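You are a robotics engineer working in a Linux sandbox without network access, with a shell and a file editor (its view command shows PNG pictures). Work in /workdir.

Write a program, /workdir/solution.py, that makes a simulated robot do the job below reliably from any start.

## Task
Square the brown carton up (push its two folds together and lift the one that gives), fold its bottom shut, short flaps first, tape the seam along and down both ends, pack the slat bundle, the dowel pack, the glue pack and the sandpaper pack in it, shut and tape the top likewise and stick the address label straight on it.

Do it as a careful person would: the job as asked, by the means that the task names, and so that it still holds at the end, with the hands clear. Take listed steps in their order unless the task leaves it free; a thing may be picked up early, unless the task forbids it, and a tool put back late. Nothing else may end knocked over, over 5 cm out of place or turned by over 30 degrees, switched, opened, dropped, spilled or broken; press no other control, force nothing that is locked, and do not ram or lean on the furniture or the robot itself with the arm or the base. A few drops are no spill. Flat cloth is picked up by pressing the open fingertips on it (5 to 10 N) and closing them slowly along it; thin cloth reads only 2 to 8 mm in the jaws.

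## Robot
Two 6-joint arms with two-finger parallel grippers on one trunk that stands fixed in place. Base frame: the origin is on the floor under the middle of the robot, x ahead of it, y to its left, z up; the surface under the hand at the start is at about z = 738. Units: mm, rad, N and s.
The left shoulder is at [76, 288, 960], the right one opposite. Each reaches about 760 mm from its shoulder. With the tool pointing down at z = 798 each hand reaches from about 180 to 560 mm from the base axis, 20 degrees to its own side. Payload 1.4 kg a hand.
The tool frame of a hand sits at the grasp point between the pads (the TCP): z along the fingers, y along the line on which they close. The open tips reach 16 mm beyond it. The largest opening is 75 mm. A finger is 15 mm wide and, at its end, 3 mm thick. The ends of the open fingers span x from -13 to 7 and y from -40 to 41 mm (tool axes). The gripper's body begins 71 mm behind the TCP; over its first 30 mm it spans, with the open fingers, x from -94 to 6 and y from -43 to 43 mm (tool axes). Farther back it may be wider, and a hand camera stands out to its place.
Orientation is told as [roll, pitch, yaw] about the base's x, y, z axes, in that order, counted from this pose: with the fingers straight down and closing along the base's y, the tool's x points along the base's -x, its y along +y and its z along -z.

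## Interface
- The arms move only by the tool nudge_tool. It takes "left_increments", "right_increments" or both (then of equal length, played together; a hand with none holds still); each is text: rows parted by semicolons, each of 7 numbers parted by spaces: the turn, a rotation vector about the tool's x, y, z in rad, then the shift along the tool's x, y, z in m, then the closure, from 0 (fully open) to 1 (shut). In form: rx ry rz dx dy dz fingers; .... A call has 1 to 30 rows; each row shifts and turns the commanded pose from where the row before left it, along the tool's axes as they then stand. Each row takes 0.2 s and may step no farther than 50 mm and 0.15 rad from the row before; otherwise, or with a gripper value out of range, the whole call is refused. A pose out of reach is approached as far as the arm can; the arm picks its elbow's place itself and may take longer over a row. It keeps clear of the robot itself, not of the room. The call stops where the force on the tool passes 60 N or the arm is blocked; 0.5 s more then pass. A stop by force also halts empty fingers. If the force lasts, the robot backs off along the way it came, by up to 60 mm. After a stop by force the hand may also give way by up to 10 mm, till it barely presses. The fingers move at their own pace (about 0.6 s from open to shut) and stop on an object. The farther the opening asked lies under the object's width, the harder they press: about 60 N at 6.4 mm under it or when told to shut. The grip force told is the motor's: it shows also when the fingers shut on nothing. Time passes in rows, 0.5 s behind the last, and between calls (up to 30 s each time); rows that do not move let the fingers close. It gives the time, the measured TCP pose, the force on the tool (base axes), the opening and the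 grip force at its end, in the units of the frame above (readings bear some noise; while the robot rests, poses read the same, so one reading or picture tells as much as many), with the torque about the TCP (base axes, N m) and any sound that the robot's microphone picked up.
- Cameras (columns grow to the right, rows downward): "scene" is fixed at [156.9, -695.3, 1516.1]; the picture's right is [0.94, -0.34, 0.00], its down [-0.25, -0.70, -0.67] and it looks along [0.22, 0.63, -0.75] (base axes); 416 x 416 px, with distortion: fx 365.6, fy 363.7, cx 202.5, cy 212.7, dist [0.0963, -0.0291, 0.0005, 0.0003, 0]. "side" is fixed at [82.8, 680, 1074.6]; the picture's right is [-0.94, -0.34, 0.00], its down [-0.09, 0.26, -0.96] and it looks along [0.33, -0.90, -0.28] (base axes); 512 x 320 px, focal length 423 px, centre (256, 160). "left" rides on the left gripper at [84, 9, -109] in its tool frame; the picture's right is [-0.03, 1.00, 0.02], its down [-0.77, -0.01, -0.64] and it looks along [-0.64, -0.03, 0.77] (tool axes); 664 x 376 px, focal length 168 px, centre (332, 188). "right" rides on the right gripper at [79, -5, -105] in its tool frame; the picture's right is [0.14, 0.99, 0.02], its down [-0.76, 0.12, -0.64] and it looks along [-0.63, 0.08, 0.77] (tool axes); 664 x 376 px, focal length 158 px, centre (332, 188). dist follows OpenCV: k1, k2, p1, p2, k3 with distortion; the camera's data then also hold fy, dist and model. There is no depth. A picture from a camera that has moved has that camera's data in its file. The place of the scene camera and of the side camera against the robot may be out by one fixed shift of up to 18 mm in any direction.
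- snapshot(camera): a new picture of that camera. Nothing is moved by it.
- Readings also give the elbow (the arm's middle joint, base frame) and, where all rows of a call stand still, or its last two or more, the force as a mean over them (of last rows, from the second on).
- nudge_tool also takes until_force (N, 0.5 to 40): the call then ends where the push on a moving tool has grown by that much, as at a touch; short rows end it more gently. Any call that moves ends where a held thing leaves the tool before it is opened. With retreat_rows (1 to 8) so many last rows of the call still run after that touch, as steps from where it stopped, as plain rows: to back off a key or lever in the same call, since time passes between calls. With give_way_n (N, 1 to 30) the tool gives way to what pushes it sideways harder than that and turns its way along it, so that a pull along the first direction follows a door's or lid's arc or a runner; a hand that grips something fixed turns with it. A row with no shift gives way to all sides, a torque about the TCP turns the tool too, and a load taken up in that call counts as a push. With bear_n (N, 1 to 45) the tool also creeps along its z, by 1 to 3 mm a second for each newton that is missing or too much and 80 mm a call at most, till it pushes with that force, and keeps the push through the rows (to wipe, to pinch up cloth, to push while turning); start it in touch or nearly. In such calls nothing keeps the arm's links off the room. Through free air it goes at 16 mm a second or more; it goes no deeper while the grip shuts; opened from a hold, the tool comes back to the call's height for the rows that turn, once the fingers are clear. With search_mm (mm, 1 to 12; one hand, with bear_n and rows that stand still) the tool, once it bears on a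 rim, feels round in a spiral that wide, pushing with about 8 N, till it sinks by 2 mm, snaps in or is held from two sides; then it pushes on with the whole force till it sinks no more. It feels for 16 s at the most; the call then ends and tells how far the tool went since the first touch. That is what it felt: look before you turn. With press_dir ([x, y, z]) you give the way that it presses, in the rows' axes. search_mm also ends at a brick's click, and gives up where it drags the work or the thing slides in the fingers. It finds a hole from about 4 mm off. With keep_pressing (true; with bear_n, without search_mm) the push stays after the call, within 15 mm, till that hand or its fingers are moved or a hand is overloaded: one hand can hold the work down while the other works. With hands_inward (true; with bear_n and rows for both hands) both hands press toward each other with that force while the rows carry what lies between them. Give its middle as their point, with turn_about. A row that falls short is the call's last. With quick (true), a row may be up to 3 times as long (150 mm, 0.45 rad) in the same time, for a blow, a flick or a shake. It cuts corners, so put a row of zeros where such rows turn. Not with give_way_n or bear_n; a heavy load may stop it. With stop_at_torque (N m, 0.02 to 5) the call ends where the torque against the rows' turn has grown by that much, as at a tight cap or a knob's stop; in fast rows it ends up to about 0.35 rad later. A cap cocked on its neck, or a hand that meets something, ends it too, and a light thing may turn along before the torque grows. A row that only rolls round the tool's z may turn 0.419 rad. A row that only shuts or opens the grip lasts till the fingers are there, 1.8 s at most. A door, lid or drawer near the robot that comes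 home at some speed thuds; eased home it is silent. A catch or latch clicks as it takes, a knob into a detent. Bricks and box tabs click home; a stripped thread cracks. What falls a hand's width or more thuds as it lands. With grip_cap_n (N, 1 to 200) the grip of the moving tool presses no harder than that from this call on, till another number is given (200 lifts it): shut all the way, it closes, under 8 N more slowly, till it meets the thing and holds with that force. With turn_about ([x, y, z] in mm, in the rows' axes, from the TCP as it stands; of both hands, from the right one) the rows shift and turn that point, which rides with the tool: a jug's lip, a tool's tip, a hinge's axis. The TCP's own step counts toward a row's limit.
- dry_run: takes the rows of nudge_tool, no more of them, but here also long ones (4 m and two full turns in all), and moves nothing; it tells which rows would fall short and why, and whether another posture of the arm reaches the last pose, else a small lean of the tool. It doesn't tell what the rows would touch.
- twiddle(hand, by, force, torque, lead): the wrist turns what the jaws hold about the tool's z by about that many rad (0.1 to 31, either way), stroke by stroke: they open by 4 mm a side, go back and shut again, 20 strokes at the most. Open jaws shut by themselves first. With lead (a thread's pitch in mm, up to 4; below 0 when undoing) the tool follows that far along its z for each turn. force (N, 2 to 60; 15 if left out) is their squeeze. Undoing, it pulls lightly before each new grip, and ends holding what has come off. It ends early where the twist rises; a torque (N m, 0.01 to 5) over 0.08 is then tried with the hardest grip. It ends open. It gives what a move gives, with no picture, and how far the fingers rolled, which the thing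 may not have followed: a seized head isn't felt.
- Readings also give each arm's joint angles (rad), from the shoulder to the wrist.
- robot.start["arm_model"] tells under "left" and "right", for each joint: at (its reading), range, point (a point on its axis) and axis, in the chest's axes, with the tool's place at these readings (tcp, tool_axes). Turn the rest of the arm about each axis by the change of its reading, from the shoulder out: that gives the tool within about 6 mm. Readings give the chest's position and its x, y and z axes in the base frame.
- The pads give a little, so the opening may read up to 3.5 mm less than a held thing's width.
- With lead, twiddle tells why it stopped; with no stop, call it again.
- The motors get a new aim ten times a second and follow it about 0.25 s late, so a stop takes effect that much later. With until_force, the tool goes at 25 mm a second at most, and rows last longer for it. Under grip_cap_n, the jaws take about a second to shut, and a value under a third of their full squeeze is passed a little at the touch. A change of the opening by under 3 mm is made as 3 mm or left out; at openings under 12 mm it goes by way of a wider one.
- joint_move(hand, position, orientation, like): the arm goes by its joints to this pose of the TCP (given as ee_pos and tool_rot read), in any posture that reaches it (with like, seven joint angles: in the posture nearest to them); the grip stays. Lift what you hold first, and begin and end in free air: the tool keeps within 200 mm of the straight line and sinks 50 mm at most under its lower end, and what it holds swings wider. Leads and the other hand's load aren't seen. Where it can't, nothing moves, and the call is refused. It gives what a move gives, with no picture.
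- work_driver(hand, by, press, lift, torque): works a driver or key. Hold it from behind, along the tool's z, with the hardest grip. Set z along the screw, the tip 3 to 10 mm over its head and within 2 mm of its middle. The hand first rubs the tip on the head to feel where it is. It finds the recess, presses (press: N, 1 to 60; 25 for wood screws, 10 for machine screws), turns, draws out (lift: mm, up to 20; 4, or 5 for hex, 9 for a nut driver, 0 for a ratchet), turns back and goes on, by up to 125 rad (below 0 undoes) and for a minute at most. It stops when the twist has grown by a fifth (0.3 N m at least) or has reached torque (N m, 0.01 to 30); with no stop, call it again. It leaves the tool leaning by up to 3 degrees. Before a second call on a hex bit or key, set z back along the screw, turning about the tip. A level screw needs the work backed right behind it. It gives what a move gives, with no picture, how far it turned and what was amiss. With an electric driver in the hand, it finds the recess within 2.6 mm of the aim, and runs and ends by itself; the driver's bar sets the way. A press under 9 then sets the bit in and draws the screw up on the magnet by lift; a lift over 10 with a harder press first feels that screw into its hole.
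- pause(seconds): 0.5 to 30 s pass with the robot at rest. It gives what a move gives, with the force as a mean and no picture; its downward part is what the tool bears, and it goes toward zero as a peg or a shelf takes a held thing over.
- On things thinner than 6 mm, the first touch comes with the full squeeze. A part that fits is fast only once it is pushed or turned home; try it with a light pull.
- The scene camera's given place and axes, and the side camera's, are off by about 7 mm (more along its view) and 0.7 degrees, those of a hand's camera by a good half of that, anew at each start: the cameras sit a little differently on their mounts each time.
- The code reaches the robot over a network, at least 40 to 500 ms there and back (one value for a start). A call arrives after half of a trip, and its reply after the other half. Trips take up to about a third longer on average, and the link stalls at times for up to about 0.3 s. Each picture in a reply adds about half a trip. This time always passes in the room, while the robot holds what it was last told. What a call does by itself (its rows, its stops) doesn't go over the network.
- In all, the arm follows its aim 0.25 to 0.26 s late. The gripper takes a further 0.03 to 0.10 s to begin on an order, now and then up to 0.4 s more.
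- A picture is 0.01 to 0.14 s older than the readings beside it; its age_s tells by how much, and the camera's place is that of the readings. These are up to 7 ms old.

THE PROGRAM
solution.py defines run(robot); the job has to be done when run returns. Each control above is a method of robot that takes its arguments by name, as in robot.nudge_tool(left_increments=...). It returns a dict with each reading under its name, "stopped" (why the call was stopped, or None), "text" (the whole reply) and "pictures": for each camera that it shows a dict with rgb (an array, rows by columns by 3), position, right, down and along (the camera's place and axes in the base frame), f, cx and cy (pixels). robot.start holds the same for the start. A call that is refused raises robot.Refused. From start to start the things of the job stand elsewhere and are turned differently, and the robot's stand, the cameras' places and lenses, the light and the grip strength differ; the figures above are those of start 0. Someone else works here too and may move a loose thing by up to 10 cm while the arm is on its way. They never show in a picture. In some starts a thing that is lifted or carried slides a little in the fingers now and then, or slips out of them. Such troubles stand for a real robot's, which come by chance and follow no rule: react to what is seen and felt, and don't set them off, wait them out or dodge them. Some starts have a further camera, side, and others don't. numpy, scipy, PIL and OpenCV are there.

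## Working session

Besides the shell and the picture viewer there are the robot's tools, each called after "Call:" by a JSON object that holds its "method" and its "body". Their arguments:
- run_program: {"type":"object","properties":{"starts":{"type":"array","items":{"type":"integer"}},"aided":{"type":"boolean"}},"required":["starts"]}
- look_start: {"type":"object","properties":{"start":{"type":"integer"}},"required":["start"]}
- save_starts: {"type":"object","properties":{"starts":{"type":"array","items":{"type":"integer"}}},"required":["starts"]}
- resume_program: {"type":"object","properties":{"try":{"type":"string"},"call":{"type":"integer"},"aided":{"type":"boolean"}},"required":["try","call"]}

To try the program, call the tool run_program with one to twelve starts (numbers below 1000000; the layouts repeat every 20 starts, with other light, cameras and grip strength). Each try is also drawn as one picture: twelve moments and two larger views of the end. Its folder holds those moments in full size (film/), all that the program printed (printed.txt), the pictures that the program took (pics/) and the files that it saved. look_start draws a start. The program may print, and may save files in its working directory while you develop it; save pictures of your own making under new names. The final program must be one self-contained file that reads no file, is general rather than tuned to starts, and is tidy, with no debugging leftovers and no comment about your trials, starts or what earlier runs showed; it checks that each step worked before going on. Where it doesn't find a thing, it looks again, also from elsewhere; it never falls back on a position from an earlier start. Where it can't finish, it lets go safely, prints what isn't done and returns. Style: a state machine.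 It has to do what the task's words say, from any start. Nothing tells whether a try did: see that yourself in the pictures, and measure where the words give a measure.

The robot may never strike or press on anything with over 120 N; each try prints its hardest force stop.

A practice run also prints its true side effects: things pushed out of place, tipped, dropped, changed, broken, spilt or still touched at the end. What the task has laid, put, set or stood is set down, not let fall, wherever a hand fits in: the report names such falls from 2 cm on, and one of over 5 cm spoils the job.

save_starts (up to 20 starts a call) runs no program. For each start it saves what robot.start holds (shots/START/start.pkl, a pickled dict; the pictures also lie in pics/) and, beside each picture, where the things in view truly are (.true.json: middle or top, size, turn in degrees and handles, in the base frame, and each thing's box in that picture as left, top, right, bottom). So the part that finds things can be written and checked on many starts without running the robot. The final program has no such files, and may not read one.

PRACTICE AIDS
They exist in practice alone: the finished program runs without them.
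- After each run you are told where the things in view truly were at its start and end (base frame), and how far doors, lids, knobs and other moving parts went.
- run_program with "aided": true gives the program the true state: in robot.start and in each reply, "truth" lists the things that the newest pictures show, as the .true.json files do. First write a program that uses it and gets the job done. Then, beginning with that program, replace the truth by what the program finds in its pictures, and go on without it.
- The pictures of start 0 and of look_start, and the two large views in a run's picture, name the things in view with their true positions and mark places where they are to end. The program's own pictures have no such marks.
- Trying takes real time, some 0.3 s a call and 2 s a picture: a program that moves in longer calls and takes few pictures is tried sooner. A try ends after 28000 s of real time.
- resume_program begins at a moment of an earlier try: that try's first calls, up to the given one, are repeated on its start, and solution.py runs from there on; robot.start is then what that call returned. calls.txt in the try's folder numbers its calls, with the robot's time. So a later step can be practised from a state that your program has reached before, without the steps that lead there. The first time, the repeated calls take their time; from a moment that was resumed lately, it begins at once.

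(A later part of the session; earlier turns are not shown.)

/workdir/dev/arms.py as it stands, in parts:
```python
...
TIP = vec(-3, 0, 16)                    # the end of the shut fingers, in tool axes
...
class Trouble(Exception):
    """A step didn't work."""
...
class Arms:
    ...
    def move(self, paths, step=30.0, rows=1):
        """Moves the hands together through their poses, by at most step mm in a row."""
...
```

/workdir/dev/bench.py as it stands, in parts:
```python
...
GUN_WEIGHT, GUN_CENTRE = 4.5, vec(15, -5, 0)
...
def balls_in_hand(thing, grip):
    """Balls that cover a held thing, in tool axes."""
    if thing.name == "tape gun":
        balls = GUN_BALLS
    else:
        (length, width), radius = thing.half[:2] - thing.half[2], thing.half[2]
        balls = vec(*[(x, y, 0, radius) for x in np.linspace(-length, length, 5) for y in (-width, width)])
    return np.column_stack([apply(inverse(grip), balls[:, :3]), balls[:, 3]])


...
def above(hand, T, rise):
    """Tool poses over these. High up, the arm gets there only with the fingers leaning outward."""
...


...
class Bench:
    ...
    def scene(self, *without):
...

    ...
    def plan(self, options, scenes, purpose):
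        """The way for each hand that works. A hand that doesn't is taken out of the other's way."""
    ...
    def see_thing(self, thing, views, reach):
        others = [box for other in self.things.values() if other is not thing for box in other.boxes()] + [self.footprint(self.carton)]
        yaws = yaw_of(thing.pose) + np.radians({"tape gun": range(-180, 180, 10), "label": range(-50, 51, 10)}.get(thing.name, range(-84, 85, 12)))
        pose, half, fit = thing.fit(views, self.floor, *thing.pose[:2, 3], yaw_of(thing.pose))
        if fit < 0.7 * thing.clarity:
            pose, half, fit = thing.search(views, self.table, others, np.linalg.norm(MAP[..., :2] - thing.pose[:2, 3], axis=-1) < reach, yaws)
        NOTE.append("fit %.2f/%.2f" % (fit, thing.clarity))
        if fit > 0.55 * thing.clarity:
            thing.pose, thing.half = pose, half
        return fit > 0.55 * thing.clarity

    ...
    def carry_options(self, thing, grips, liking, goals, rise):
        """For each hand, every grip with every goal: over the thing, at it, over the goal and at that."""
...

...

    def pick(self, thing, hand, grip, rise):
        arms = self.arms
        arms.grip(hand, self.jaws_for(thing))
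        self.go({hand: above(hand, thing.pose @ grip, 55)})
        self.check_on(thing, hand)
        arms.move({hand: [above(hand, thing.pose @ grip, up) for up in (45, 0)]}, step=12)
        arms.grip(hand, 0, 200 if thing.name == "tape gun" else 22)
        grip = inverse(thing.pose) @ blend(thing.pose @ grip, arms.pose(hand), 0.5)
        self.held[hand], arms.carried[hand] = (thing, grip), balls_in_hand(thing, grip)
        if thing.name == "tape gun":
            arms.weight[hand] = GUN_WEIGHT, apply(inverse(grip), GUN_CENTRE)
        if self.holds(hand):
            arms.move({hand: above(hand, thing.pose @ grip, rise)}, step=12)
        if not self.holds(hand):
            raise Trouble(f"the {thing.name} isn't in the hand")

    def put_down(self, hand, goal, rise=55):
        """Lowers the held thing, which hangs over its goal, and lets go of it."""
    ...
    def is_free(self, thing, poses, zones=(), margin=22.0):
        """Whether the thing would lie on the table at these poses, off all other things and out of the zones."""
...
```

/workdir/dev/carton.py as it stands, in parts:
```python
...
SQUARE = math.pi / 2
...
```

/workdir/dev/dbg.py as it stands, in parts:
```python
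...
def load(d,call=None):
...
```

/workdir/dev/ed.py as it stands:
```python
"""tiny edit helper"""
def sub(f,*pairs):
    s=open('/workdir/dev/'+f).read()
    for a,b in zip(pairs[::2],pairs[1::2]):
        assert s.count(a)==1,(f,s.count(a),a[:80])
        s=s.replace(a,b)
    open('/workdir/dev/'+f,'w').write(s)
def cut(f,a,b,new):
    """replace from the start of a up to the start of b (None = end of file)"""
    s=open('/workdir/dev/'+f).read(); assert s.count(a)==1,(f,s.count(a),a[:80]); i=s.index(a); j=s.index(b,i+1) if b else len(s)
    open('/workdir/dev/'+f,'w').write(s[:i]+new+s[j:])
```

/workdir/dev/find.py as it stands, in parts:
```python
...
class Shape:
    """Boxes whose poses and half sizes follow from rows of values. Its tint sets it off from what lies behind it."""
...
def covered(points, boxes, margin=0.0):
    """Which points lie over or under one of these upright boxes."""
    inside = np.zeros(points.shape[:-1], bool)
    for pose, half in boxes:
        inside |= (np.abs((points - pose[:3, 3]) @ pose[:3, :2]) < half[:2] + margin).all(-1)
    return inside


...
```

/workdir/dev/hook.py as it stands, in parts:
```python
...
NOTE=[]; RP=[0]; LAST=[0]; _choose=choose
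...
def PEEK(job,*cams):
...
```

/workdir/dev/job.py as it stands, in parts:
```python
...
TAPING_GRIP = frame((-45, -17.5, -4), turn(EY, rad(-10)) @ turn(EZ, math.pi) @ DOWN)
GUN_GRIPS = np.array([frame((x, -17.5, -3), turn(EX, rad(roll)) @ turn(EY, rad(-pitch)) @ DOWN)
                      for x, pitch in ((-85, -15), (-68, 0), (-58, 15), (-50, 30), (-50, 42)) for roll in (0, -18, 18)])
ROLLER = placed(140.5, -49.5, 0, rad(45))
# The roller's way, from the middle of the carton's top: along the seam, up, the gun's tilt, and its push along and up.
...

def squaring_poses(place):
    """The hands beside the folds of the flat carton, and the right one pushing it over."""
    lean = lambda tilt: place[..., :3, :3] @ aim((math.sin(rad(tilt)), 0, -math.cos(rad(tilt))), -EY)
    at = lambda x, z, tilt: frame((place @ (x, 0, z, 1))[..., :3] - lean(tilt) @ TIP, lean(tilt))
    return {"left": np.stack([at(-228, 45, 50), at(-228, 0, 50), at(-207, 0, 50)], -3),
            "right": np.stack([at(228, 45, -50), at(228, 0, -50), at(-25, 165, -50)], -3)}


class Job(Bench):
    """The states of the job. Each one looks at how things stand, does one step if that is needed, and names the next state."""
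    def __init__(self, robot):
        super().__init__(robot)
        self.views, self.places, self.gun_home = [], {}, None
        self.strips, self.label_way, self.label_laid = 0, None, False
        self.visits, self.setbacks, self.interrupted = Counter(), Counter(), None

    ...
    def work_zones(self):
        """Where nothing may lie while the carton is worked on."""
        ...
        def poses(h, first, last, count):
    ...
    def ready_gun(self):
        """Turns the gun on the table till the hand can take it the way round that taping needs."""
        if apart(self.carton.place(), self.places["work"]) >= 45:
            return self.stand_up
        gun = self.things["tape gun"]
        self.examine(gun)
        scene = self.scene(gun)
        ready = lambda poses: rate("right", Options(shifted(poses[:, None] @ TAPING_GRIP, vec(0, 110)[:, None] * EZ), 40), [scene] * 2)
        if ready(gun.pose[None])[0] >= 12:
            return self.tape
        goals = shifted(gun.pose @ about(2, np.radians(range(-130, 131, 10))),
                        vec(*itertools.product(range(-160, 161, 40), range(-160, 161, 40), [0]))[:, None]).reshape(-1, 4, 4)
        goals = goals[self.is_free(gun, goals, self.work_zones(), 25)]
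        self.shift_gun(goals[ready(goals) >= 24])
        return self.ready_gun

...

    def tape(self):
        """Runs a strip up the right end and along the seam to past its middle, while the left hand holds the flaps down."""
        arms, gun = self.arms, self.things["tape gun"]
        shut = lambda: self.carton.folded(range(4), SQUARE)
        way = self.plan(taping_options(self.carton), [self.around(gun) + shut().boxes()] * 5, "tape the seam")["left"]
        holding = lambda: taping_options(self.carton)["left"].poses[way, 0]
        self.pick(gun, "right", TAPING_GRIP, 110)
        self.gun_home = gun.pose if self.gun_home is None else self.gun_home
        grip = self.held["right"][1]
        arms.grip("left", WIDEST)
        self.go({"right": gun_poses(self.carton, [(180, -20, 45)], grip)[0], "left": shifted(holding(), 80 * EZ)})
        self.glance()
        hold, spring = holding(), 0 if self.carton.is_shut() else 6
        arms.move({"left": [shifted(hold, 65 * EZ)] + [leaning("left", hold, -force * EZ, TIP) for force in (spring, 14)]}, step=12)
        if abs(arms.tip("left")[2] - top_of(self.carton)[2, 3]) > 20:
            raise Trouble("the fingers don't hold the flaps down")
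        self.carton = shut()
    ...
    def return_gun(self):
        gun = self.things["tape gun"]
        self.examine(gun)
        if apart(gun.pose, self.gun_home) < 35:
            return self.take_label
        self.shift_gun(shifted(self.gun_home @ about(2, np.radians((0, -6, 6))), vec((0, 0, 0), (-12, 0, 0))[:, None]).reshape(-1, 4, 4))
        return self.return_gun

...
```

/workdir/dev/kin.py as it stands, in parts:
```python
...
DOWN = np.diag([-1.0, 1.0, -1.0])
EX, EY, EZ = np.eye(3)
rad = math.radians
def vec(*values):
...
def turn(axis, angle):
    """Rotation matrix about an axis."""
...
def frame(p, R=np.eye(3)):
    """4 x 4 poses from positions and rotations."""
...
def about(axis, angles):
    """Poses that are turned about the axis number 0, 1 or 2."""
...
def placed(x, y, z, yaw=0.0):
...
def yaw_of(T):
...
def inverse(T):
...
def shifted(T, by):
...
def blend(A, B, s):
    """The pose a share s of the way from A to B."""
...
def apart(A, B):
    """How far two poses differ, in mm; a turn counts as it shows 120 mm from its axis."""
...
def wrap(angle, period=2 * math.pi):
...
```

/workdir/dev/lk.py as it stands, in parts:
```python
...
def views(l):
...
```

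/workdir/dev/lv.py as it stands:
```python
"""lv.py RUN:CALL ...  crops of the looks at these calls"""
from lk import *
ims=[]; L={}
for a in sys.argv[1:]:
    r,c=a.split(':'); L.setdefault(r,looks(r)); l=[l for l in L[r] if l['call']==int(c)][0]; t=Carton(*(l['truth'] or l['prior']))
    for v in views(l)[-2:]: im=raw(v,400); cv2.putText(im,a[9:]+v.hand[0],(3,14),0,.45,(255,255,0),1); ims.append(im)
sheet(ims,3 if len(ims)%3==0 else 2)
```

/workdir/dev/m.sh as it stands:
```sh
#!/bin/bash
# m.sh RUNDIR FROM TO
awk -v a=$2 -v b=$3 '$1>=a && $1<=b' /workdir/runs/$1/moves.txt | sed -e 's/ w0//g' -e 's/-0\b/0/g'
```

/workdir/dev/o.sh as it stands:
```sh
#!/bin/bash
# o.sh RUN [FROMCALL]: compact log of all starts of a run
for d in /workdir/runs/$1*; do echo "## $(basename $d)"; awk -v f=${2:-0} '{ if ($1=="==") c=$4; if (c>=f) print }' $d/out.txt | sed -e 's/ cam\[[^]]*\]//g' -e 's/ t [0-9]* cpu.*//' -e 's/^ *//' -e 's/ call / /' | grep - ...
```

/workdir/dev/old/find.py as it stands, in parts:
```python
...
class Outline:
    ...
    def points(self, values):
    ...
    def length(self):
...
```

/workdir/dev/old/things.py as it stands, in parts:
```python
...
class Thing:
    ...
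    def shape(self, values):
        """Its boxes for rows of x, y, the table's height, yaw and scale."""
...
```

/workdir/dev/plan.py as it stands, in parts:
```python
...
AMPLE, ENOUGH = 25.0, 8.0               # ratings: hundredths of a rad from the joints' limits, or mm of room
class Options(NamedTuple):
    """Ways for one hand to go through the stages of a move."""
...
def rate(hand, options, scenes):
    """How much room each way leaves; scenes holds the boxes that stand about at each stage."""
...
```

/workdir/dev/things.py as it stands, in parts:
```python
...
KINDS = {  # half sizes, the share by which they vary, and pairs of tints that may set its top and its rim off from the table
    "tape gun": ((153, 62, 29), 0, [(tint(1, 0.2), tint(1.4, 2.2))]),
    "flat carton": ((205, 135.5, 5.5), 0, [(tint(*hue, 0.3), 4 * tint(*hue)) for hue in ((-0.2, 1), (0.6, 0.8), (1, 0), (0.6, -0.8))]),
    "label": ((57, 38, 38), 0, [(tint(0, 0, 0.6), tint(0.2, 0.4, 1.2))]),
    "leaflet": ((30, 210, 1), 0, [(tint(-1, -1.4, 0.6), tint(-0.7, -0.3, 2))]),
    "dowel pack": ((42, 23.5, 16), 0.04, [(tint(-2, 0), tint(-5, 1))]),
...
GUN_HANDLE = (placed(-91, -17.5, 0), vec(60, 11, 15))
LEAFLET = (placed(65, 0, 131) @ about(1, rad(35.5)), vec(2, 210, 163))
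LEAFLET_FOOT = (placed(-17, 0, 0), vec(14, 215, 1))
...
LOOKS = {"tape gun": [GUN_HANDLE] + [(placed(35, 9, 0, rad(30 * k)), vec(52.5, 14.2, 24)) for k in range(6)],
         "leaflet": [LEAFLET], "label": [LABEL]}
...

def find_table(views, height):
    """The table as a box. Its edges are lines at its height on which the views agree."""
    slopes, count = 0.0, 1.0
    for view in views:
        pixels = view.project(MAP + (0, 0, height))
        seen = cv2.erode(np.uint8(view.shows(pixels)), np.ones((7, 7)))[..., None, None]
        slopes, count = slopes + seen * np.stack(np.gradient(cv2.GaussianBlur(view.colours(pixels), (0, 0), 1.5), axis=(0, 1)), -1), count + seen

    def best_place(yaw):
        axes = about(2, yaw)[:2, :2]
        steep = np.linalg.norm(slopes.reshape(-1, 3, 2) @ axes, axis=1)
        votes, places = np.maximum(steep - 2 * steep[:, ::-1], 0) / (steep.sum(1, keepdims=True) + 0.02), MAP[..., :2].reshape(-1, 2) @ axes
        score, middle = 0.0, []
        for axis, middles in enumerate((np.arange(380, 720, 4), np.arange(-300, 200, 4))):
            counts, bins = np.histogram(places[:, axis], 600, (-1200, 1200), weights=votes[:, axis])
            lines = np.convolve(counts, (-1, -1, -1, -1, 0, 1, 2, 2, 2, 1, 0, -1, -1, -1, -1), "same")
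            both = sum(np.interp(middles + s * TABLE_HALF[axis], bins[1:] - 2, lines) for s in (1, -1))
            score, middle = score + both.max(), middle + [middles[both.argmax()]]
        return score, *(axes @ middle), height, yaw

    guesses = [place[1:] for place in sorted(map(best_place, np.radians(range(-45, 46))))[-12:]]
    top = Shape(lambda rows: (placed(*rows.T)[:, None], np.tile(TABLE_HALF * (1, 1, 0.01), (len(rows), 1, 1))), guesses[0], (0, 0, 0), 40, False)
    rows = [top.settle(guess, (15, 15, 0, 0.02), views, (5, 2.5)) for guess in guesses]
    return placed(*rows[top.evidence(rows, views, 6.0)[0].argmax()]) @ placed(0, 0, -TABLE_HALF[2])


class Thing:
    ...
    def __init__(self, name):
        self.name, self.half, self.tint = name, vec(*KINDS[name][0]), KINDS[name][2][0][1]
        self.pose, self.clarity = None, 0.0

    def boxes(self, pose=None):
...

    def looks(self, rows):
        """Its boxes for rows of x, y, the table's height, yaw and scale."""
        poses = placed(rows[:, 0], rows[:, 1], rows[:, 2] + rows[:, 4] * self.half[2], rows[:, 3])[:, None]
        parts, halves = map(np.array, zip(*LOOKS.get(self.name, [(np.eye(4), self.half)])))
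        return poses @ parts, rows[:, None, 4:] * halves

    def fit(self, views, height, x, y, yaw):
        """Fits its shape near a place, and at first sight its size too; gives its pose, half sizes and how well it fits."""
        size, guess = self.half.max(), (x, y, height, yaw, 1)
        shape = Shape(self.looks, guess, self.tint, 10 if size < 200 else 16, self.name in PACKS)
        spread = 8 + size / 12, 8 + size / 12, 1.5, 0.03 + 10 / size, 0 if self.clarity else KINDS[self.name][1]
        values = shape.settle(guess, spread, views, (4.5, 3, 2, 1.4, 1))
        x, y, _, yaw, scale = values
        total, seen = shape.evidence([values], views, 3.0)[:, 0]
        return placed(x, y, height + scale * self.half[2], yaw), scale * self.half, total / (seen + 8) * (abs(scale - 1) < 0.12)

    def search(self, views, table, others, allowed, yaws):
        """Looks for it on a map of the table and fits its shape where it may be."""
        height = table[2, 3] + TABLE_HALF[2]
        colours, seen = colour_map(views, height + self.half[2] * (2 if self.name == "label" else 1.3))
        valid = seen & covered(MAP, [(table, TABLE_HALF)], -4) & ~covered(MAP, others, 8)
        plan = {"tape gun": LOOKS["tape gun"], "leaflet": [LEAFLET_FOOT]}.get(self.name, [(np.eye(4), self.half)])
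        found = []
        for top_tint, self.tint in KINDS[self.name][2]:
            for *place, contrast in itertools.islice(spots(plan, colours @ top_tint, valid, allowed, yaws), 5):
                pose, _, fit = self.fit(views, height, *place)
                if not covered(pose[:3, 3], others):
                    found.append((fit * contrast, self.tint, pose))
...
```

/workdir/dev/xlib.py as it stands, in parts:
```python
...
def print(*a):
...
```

```bash
cd /workdir/dev; ./m.sh 073_start118 428 456 | sed 's/ l \[.*| r/ r/' | cut -c1-70 | paste - - ; grep -A22 '== tape' ../runs/073_start118/out.txt | grep -v roll | cut -c1-130 | tail -n 8; grep -e 'see tape' -e peek ../runs/073_start118/out.txt | tail -n 14 | head -7| cut -c1-130; ls ../runs/073_start118/film;  ./o.sh 073_start111 100 | head -30
```

```text
428 r [254 -541 7] e[1 -4 -2] F[0 0 2] w22	429 r [255 -542 111] e[2 -4 -6] F[0 1 -4] w22
430 r [255 -542 111] e[1 -4 -7] F[-1 1 -5] w22	431 r [255 -542 111] e[1 -4 -7] F[0 -1 -5] w22
432 l [345 47 275] e[0 2 2] F[0 1 0] w75	433 r [480 -338 253] e[-8 -139 -102] F[0 0 -4] w22
434 r [490 -200 348] e[1 -1 -7] F[0 1 -4] w22	437 l [344 48 198] e[42 -38 57] F[1 2 15] w75
440 r [482 -189 308] e[0 -1 -2] F[1 0 -3] w22	441 r [473 -165 307] e[2 0 -3] F[0 0 -4] w22
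442 r [468 -162 306] e[17 -27 5] F[3 -4 -5] w22	443 r [467 -163 329] e[16 -31 -7] F[2 -4 -5] w22
444 r [471 -160 358] e[17 -30 -6] F[2 -5 -5] w22	445 r [476 -163 377] e[1 2 -5] F[-1 -1 -5] w22
446 r [473 -162 402] e[2 1 -9] F[0 1 -5] w22	447 r [448 -116 409] e[1 3 -4] F[0 0 -4] w22
448 r [448 -118 388] e[2 1 0] F[2 0 -3] w22	449 r [446 -118 388] e[10 6 40] F[1 0 1] w22
450 r [430 -91 390] e[10 -1 42] F[2 0 2] w22	451 r [410 -54 390] e[8 -1 40] F[-1 -1 0] w22
452 r [395 -15 389] e[8 -1 38] F[-1 -1 -1] w22	453 r [394 -12 419] e[0 1 -7] F[0 -1 -5] w22
454 r [394 -12 418] e[1 1 -8] F[0 0 -5] w22	455 r [445 -459 245] e[0 0 0] F[0 1 -1]
   436 glance C(376 -20 y-64 p0 s2|96 52 92 53) q0.50
   439 glance C(379 -21 y-65 p0 s2|90 90 90 90) q0.60
   >> 443 heard: rip
   >> 444 heard: rip
   >> 449 heard: rip
   >> 450 heard: rip
   >> 451 heard: rip
   >> 452 heard: rip
   426 see tape  1 True (291 -506 y18) d3 err [-1 -4 -0] fit 0.80/0.80
     peek 456 axis 0 C(378 -20 y-63 p0 s2|97 90 93 90)  [344 46 260] [445 -459 245]
   469 see tape  2 False (427 -411 y76) d0 err [-33 76 -35] fit -0.31/0.80
   477 see tape  4 False (427 -411 y76) d0 err [-26 81 -34] fit -0.13/0.80
   483 see tape  6 False (427 -411 y76) d0 fit -0.04/0.80
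     peek 484 axis 0 C(378 -20 y-63 p0 s2|97 90 93 90)  [376 99 266] [211 -649 176]
   497 see tape  2 False (427 -411 y76) d0 err [-15 90 -32] fit -0.06/0.80
00_0s.png
01_42s.png
02_103s.png
03_164s.png
04_215s.png
05_298s.png
06_374s.png
07_523s.png
08_725s.png
09_888s.png
10_952s.png
11_1007s.png
## 073_start111
== square 144
== stand_up 144
145 plan move the carton 27 l az-32 tilt65
160 inspect C(364 6 y-66 p0 s13|-1 -7 -2 0) q0.70
== stand_up 160
== fold_short 160
161 plan crease a flap 26 r az12 tilt45
177 inspect C(363 9 y-65 p0 s12|24 -10 0 8) q0.67
== stand_up 177
== fold_short 177
TROUBLE 177 fold_short there is no room to crease a flap 3 fold_one>crease>plan>plan
peek 178 axis 0 C(363 10 y-66 p0 s11|25 -9 0 0)  [182 148 257] [265 -95 276]
== recover 178
184 inspect C(365 9 y-65 p0 s12|24 -12 0 8) q0.65
== fold_short 184
TROUBLE 184 fold_short there is no room to crease a flap 3 fold_one>crease>plan>plan
peek 185 axis 0 C(363 10 y-66 p0 s11|25 -9 0 0)  [184 154 257] [262 -91 276]
== recover 185
191 inspect C(364 9 y-65 p0 s12|24 -12 0 9) q0.66
== fold_short 191
TROUBLE 191 fold_short there is no room to crease a flap 3 fold_one>crease>plan>plan
peek 192 axis 0 C(363 10 y-66 p0 s11|25 -9 0 0)  [186 153 258] [266 -94 277]
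== recover 192
198 inspect C(365 8 y-65 p0 s12|24 -12 0 9) q0.67
== fold_short 198
TROUBLE 198 fold_short there is no room to crease a flap 4 fold_one>crease>plan>plan
peek 199 axis 0 C(363 10 y-66 p0 s11|25 -9 0 0)  [185 152 256] [265 -94 277]
== recover 199
STOP recover
```

```bash
cd /workdir/dev; python3 lv.py 073_start118:469 073_start118:477 073_start118:497; python3 - <<'E'
import pickle
for r in('073_start118','071_start86','071_start95'):
    L=[l for l in pickle.load(open('/workdir/runs/%s/looks.pkl'%r,'rb')) if l.get('name')=='tape gun' and l['truth']]
    for l in (L[0],L[-1]): print(r,l['call'],{k:v for k,v in l['truth'].items() if k not in('name','box')})
E
```

```text
073_start118 407 {'centre': [329.0, -494.0, 765.0], 'size': [307.0, 125.0, 58.0], 'yaw': 8.0, 'tilt': 0, 'foot_top_z': [736.0, 794.0], 'handles': [[239.0, -524.0, 765.0]]}
073_start118 532 {'centre': [420.0, -517.0, 763.0], 'size': [307.0, 125.0, 58.0], 'yaw': 105.0, 'tilt': 174, 'foot_top_z': [721.0, 806.0], 'handles': [[426.0, -612.0, 757.0]]}
071_start86 422 {'centre': [412.0, -320.0, 759.0], 'size': [307.0, 125.0, 58.0], 'yaw': 8.0, 'tilt': 0, 'foot_top_z': [730.0, 788.0], 'handles': [[322.0, -349.0, 759.0]]}
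071_start86 549 {'centre': [540.0, -347.0, 780.0], 'size': [307.0, 125.0, 58.0], 'yaw': 110.0, 'tilt': 90, 'foot_top_z': [666.0, 893.0], 'handles': [[571.0, -435.0, 762.0]]}
071_start95 338 {'centre': [297.0, -519.0, 770.0], 'size': [307.0, 125.0, 58.0], 'yaw': 33.0, 'tilt': 0, 'foot_top_z': [741.0, 799.0], 'handles': [[228.0, -584.0, 770.0]]}
071_start95 923 {'centre': [329.0, -328.0, 768.0], 'size': [307.0, 125.0, 58.0], 'yaw': -158.0, 'tilt': 176, 'foot_top_z': [728.0, 809.0], 'handles': [[422.0, -309.0, 762.0]]}
```

View /workdir/pics/z.png

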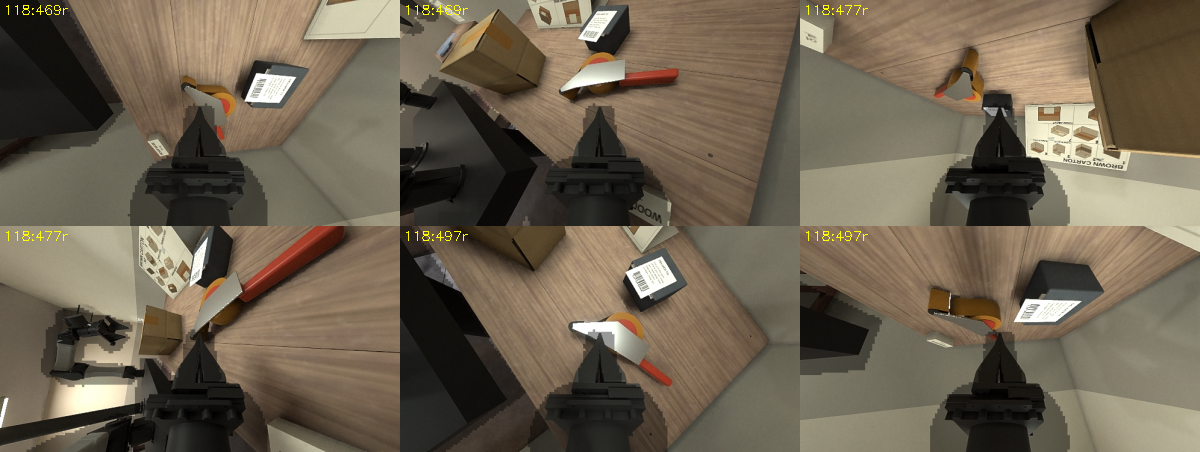

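```bash
cd /workdir/dev; grep -n -A7 -e '^def blend' -e '^def apart' -e '^def yaw_of' -e '^def placed' -e '^def about' -e '^def shifted' kin.py | grep -v '^--' | grep -v '^[0-9]*-$' | cut -c1-170 | head -40; cp job.py job_073.bak; cp bench.py bench_073.bak; cp things.py things_073.bak
```

```text
52:def about(axis, angles):
53-    """Poses that are turned about the axis number 0, 1 or 2."""
54-    angles = np.asarray(angles, float)
55-    T = frame(np.zeros(angles.shape + (3,)))
56-    i, j = (axis + 1) % 3, (axis + 2) % 3
57-    T[..., i, i] = T[..., j, j] = np.cos(angles)
58-    T[..., j, i], T[..., i, j] = np.sin(angles), -np.sin(angles)
59-    return T
62:def placed(x, y, z, yaw=0.0):
63-    return frame(np.stack(np.broadcast_arrays(x, y, z), -1)) @ about(2, yaw)
66:def yaw_of(T):
67-    return np.arctan2(T[..., 1, 0], T[..., 0, 0])
70-def inverse(T):
71-    return np.linalg.inv(T)
78:def shifted(T, by):
79-    return frame(by) @ T
82:def blend(A, B, s):
83-    """The pose a share s of the way from A to B."""
84-    return frame(A[:3, 3] + s * (B[:3, 3] - A[:3, 3]),
85-                 A[:3, :3] @ from_rotvec(s * to_rotvec(A[:3, :3].T @ B[:3, :3])))
88-def aim(fingers, camera):
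89-    """Tool axes with the fingers along one direction and the camera's side toward another."""
95:def apart(A, B):
96-    """How far two poses differ, in mm; a turn counts as it shows 120 mm from its axis."""
97-    return np.linalg.norm(A[:3, 3] - B[:3, 3]) + 120 * np.linalg.norm(to_rotvec(A[:3, :3].T @ B[:3, :3]))
100-def wrap(angle, period=2 * math.pi):
101-    return (angle + period / 2) % period - period / 2
```

```bash
cd /workdir/dev; python3 - <<'E'
from ed import *
sub('find.py','''    """Which points lie over or under one of these upright boxes."""
    inside = np.zeros(points.shape[:-1], bool)
    for pose, half in boxes:
        inside |= (np.abs((points - pose[:3, 3]) @ pose[:3, :2]) < half[:2] + margin).all(-1)
''','''    """Which points lie over or under one of these boxes."""
    inside = np.zeros(points.shape[:-1], bool)
    for pose, half in boxes:
        level = about(2, yaw_of(pose))[:3, :2]
        inside |= (np.abs((points - pose[:3, 3]) @ level) < half @ np.abs(pose[:3, :3].T @ level) + margin).all(-1)
''')
sub('things.py','''LEAFLET = (placed(65''','''# How the gun rests on the table after none to three quarter turns about its length.
SIDES = placed(0, 0, vec(0, 17, -2, 20)) @ about(1, -np.radians((0, 6.6, 5, 21.4))) @ about(0, np.radians((0, 90, 180, 270)))
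LEAFLET = (placed(65''','''def find_table(views''','''def side_of(pose):
    return round(2 * math.atan2(pose[2, 1], pose[2, 2]) / math.pi) % 4


def find_table(views''','''        self.pose, self.clarity = None, 0.0
''','''        self.pose, self.home, self.clarity = None, None, 0.0
''','''    def looks(self, rows):''','''    def looks(self, rows, side):''','''        return poses @ parts, rows''','''        return poses @ SIDES[side] @ parts, rows''',
'''    def fit(self, views, height, x, y, yaw):''','''    def fit(self, views, height, x, y, yaw, side=0):''','''Shape(self.looks, guess''','''Shape(lambda rows: self.looks(rows, side), guess''',
'''scale * self.half[2], yaw), scale''','''scale * self.half[2], yaw) @ SIDES[side], scale''')
cut('things.py','''        plan = {"tape gun": LOOKS''',None,'''        plans, found = [{"tape gun": LOOKS["tape gun"], "leaflet": [LEAFLET_FOOT]}.get(self.name, [(np.eye(4), self.half)])], []
        if self.name == "tape gun" and self.home is not None:
            plans += [[(resting @ GUN_HANDLE[0], GUN_HANDLE[1])] for resting in SIDES[1:]]
        for (top_tint, self.tint), (side, plan) in itertools.product(KINDS[self.name][2], enumerate(plans)):
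            for *place, contrast in itertools.islice(spots(plan, colours @ top_tint, valid, allowed, yaws), 5):
                pose, _, fit = self.fit(views, height, *place, side)
                if not covered(pose[:3, 3], others):
                    found.append((fit * (contrast if len(plans) == 1 else 1), self.tint, pose))
        if not found:
            return None, self.half, 0.0
        NOTE.append(found)
        _, self.tint, pose = max(found, key=lambda f: f[0])
        return self.fit(views, height, *pose[:2, 3], yaw_of(pose), side_of(pose))
''')
sub('bench.py','''*thing.pose[:2, 3], yaw_of(thing.pose))''','''*thing.pose[:2, 3], yaw_of(thing.pose), side_of(thing.pose))''',
'''    def pick(self, thing, hand, grip, rise):
        arms = self.arms
''','''    def pick(self, thing, hand, grip, rise, loosely=False):
        arms, firmly = self.arms, thing.name == "tape gun" and not loosely
''','''        arms.move({hand: [above(hand, thing.pose @ grip, up) for up in (45, 0)]}, step=12)
        arms.grip(hand, 0, 200 if thing.name == "tape gun" else 22)
''','''        thing.home = thing.pose if thing.home is None else thing.home
        arms.move({hand: [above(hand, thing.pose @ grip, up) for up in (45, 0)]}, step=12)
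        arms.grip(hand, 0, 200 if firmly else 14 if loosely else 22)
''','''        if thing.name == "tape gun":
            arms.weight[hand] =''','''        if firmly:
            arms.weight[hand] =''')
sub('job.py','''GUN_GRIPS = np.array([frame((x, -17.5, -3), turn(EX, rad(roll)) @ turn(EY, rad(-pitch)) @ DOWN)
                      for x, pitch in ((-85, -15), (-68, 0), (-58, 15), (-50, 30), (-50, 42)) for roll in (0, -18, 18)])
''','''GUN_GRIPS = np.array([frame((x, -17.5, -3), turn(EX, rad(roll)) @ turn(EY, rad(-pitch)) @ DOWN)
                      for x, pitch in ((-85, -15), (-68, 0), (-58, 15), (-50, 30), (-50, 42)) for roll in (0, -18, 18)] + [TAPING_GRIP])
''','''def squaring_poses(place):''','''def round_the_handle(side):
    """Turns a grip so that it comes from above when the gun rests on this side."""
    return GUN_HANDLE[0] @ about(0, -side * SQUARE) @ inverse(GUN_HANDLE[0])


def righting_ways(side):
    """The hand's ways to lay the gun on its plate by the end of its handle, and where it then lies; in the gun's axes.

    From its edge it is tilted till it sinks over. If it is upside down, it goes over its nose, swivelling in the fingers."""
    shares, ways = np.linspace(0, 1, 13), []
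    grip = lambda pitch, flip: round_the_handle(side) @ placed(-126, -17.5, 0) @ about(1, pitch) @ about(2, flip) @ frame((0, 0, 0), DOWN)
    if side == 2:
        angles = np.radians(185 * shares - 5)
        for drag, flip, *leans in itertools.product((0, 130, 260), (0, math.pi), (12, -10, -32), range(-70, 71, 35), (-12, 10, 32)):
            nose = placed(140 - drag * np.minimum(3 * shares, 1), 0, 6 * np.sin(angles) + 29 * np.abs(np.cos(angles)) - 29 + 10 * (shares == 0))
            path = nose @ about(1, angles) @ about(0, math.pi) @ placed(-140, 0, 0)
            ways.append((path @ grip(np.radians(np.interp(shares, (0, 0.5, 1), leans)) - angles, flip), path[-1]))
    else:
        end = placed(0, 65 * (2 - side), 0)
        path = np.array([shifted(blend(SIDES[side], end, 0.55 * s), 28 * s * EZ) for s in shares])
        ways = [(path @ grip(rad(pitch), flip), end) for pitch in (20, 0, -20) for flip in (0, math.pi)]
    return [inverse(SIDES[side]) @ np.array(poses) for poses in zip(*ways)]


def squaring_poses(place):''','''self.views, self.places, self.gun_home = [], {}, None''','''self.views, self.places = [], {}''',
'''        self.pick(gun, "right", TAPING_GRIP, 110)
        self.gun_home = gun.pose if self.gun_home is None else self.gun_home
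''','''        self.pick(gun, "right", TAPING_GRIP, 110)
''','''        if apart(gun.pose, self.gun_home) < 35:
            return self.take_label
        self.shift_gun(shifted(self.gun_home @ about(2, np.radians((0, -6, 6))), vec((0, 0, 0), (-12, 0, 0))[:, None]).reshape(-1, 4, 4))
''','''        if apart(gun.pose, gun.home) < 35:
            return self.take_label
        if side_of(gun.pose):
            self.right_gun()
        else:
            self.shift_gun(shifted(gun.home @ about(2, np.radians((0, -6, 6))), vec((0, 0, 0), (-12, 0, 0))[:, None]).reshape(-1, 4, 4))
''')
cut('job.py','''        if ready(gun.pose[None])[0] >= 12:''','''    def tape(self):''','''        if side_of(gun.pose):
            self.right_gun()
        elif ready(gun.pose[None])[0] < 12:
            spots = self.gun_spots(10)
            self.shift_gun(spots[ready(spots) >= 24])
        else:
            return self.tape
        return self.ready_gun

    def gun_spots(self, degrees):
        """Free places for the gun, on the side that it rests on, turned in steps of so many degrees."""
        gun = self.things["tape gun"]
        x, y, yaw = np.transpose(list(itertools.product(range(-160, 161, 40), range(-160, 161, 40), np.radians(range(-180, 180, degrees)))))
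        spots = placed(*gun.pose[:2, 3], 0) @ placed(x, y, 0, yaw) @ placed(*-gun.pose[:2, 3], 0) @ gun.pose
        return spots[self.is_free(gun, spots, self.work_zones(), 25)]

    def shift_gun(self, goals):
        """Moves the gun close over the table to the nearest of these goals that it can get to, or else toward them."""
        gun = self.things["tape gun"]
        if not len(goals):
            raise Trouble("there is no room to turn the tape gun")
        grips = round_the_handle(side_of(gun.pose)) @ GUN_GRIPS
        liking = GUN_GRIPS[:, 0, 3] / 6 - 40 * np.abs(GUN_GRIPS[:, 1, 2])
        scenes = [self.scene(gun) + gun.boxes()[1:1 + side_of(gun.pose) % 2]] * 2 + [self.scene(gun)] * 2
        nearest = min(goals, key=lambda goal: apart(gun.pose, goal))
        for goals, wanted in ((goals, gun.pose), (self.gun_spots(20), nearest)):
            ways = np.array([[blend(gun.pose, goal, s) for s in np.linspace(0, 1, 9)] for goal in goals])
            clear = self.is_free(gun, ways[:, 1:-1], margin=8).all(1)
            cost = np.array([apart(wanted, goal) / 25 for goal in goals]) * (1 if wanted is gun.pose else 8) + 15 * ~clear
            options = self.carry_options(gun, grips, liking - cost[:, None], goals, 55)["right"]
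            if rate("right", options, scenes).max() >= ENOUGH:
                break
        goal, grip = divmod(self.plan({"right": options}, scenes, "move the tape gun")["right"], len(grips))
        rise = 15 if clear[goal] else 100
        self.pick(gun, "right", grips[grip], rise)
        self.arms.move({"right": shifted(ways[goal] @ self.held["right"][1], rise * EZ)}, step=15)
        self.put_down("right", goals[goal], rise)

    def right_gun(self):
        """Lays the fallen gun on its plate again, or takes it to where there is room for that."""
        gun = self.things["tape gun"]
        (paths, ends), scenes = righting_ways(side_of(gun.pose)), [self.scene(gun)] * 5

        def options(poses):
            at, way = np.nonzero(self.is_free(gun, poses[:, None] @ ends, margin=15))
            return at, way, Options(poses[at, None] @ paths[way, ::3], [48, 24, 24, 24, 48])

        _, ways, here = options(gun.pose[None])
        if rate("right", here, scenes).max(initial=0) < 14:
            spots = self.gun_spots(30)
            at, _, elsewhere = options(spots)
            self.shift_gun(spots[np.unique(at[rate("right", elsewhere, scenes) >= 24])])
            return
        way = ways[self.plan({"right": here}, scenes, "turn the tape gun over")["right"]]
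        self.pick(gun, "right", paths[way, 0], 0, loosely=True)
        self.arms.weight["right"] = GUN_WEIGHT / 2, TIP
        self.arms.move({"right": gun.pose @ paths[way]}, step=12)
        PEEK(self, "scene", "right")
        self.held["right"] = gun, inverse(ends[way]) @ paths[way, -1]
        self.put_down("right", gun.pose @ ends[way], 10)

''')
E
./mk.sh "TROUBLES=4"; cat > g2.py <<'E'
from lk import *
from multiprocessing import Pool
def one(r):
    cv2.setNumThreads(1); job=load(r); out=[]; gun=job.things['tape gun']; gun.home=gun.pose
    L=[l for l in looks(r) if l.get('name')=='tape gun' and l['truth']]
    for l in [l for l in L if not l['truth']['tilt']][:3]+[l for l in L if l['truth']['tilt']][:8]:
        t=l['truth']; gun.pose=l['prior']@placed(0 if t['tilt'] else 80,0,0); t0=time.process_time(); ok=Job.see_thing(job,gun,views(l),{1:130,2:130,4:250,6:700}[len(l['views'])])
        F=[f for f in NOTE if isinstance(f,list)]; best=[max([f[0] for f in F[-1] if side_of(f[2])==k],default=0) for k in range(4)] if F else []
        out.append('%d v%d tilt%d %s side%d e%s %s %s %.0fs'%(l['call'],len(l['views']),t['tilt'],ok,side_of(gun.pose),np.r_[gun.pose[:2,3]-t['centre'][:2],np.degrees(wrap(yaw_of(gun.pose)-rad(t['yaw'])))],NOTE[-1][4:8],100*np.array(best),time.process_time()-t0)); NOTE.clear()
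    print(r,*out,sep='\n')
if __name__=='__main__': Pool(2).map(one,sys.argv[1:] or ['073_start118','071_start86','071_start95'],1)
E
python3 g2.py 2>&1 | tail -40
```

```text
071_start86
422 v2 tilt0 True side0 e[2 1 -1] 0.87 [87 -3 49 -6] 5s
425 v1 tilt0 True side0 e[3 1 -0] 0.70 [71 42 15 22] 5s
437 v2 tilt0 True side0 e[0 2 -0] 0.93 [93 34 34 26] 5s
462 v2 tilt90 True side3 e[-3 0 -1] 0.67 [19 34 11 67] 5s
468 v4 tilt90 True side3 e[-1 1 -1] 0.70 [-0 35 -7 70] 6s
475 v6 tilt90 True side3 e[-2 1 -1] 0.73 [-23 38 -7 73] 6s
489 v2 tilt90 True side3 e[-2 2 -1] 0.71 [-9 39 -8 71] 5s
496 v4 tilt90 True side3 e[-3 1 -1] 0.71 [-5 36 -16 71] 5s
502 v6 tilt90 True side3 e[-3 2 -1] 0.71 [-5 38 -11 71] 6s
516 v2 tilt90 True side3 e[-2 2 -1] 0.73 [-9 40 -8 74] 5s
523 v4 tilt90 True side3 e[-2 2 -1] 0.74 [-8 36 -15 74] 6s
073_start118
407 v2 tilt0 True side0 e[-0 -1 -1] 0.77 [77 5 35 -16] 5s
410 v1 tilt0 True side0 e[2 -2 0] 0.75 [74 53 46 47] 5s
422 v2 tilt0 True side0 e[-0 -2 0] 0.82 [82 19 31 16] 5s
469 v2 tilt176 True side2 e[-2 -3 -1] 0.44 [-27 16 44 -5] 5s
477 v4 tilt175 False side0 e[-26 81 -34] 0.39 [-14 4 39 -15] 6s
497 v2 tilt175 False side0 e[-15 90 -32] 0.29 [-5 -20 29 -4] 5s
504 v4 tilt175 False side0 e[-10 94 -31] 0.36 [-31 -11 36 -28] 6s
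525 v2 tilt176 False side0 e[0 102 -29] 0.41 [-19 -32 41 -26] 5s
532 v4 tilt174 False side0 e[7 106 -29] 0.43 [-22 -13 43 -27] 6s
071_start95
338 v2 tilt0 True side0 e[-1 2 -1] 0.77 [77 3 39 -19] 5s
342 v1 tilt0 True side0 e[-1 -3 -1] 0.85 [85 28 -12 35] 5s
412 v2 tilt0 True side0 e[-1 -1 -1] 0.87 [87 14 27 11] 5s
861 v4 tilt176 True side2 e[-2 -3 0] 0.55 [25 18 55 6] 6s
866 v6 tilt176 False side0 e[-24 -198 -173] 0.42 [4 4 42 -12] 7s
896 v2 tilt176 False side0 e[-24 -198 -173] -0.0 [-4 -4 -17 -4] 6s
900 v4 tilt176 False side0 e[-24 -198 -173] 0.44 [22 -8 44 -4] 6s
919 v4 tilt176 False side0 e[-24 -198 -173] 0.44 [19 7 45 -5] 6s
923 v6 tilt176 False side0 e[-24 -198 -173] 0.32 [-0 -3 32 -8] 6s
```

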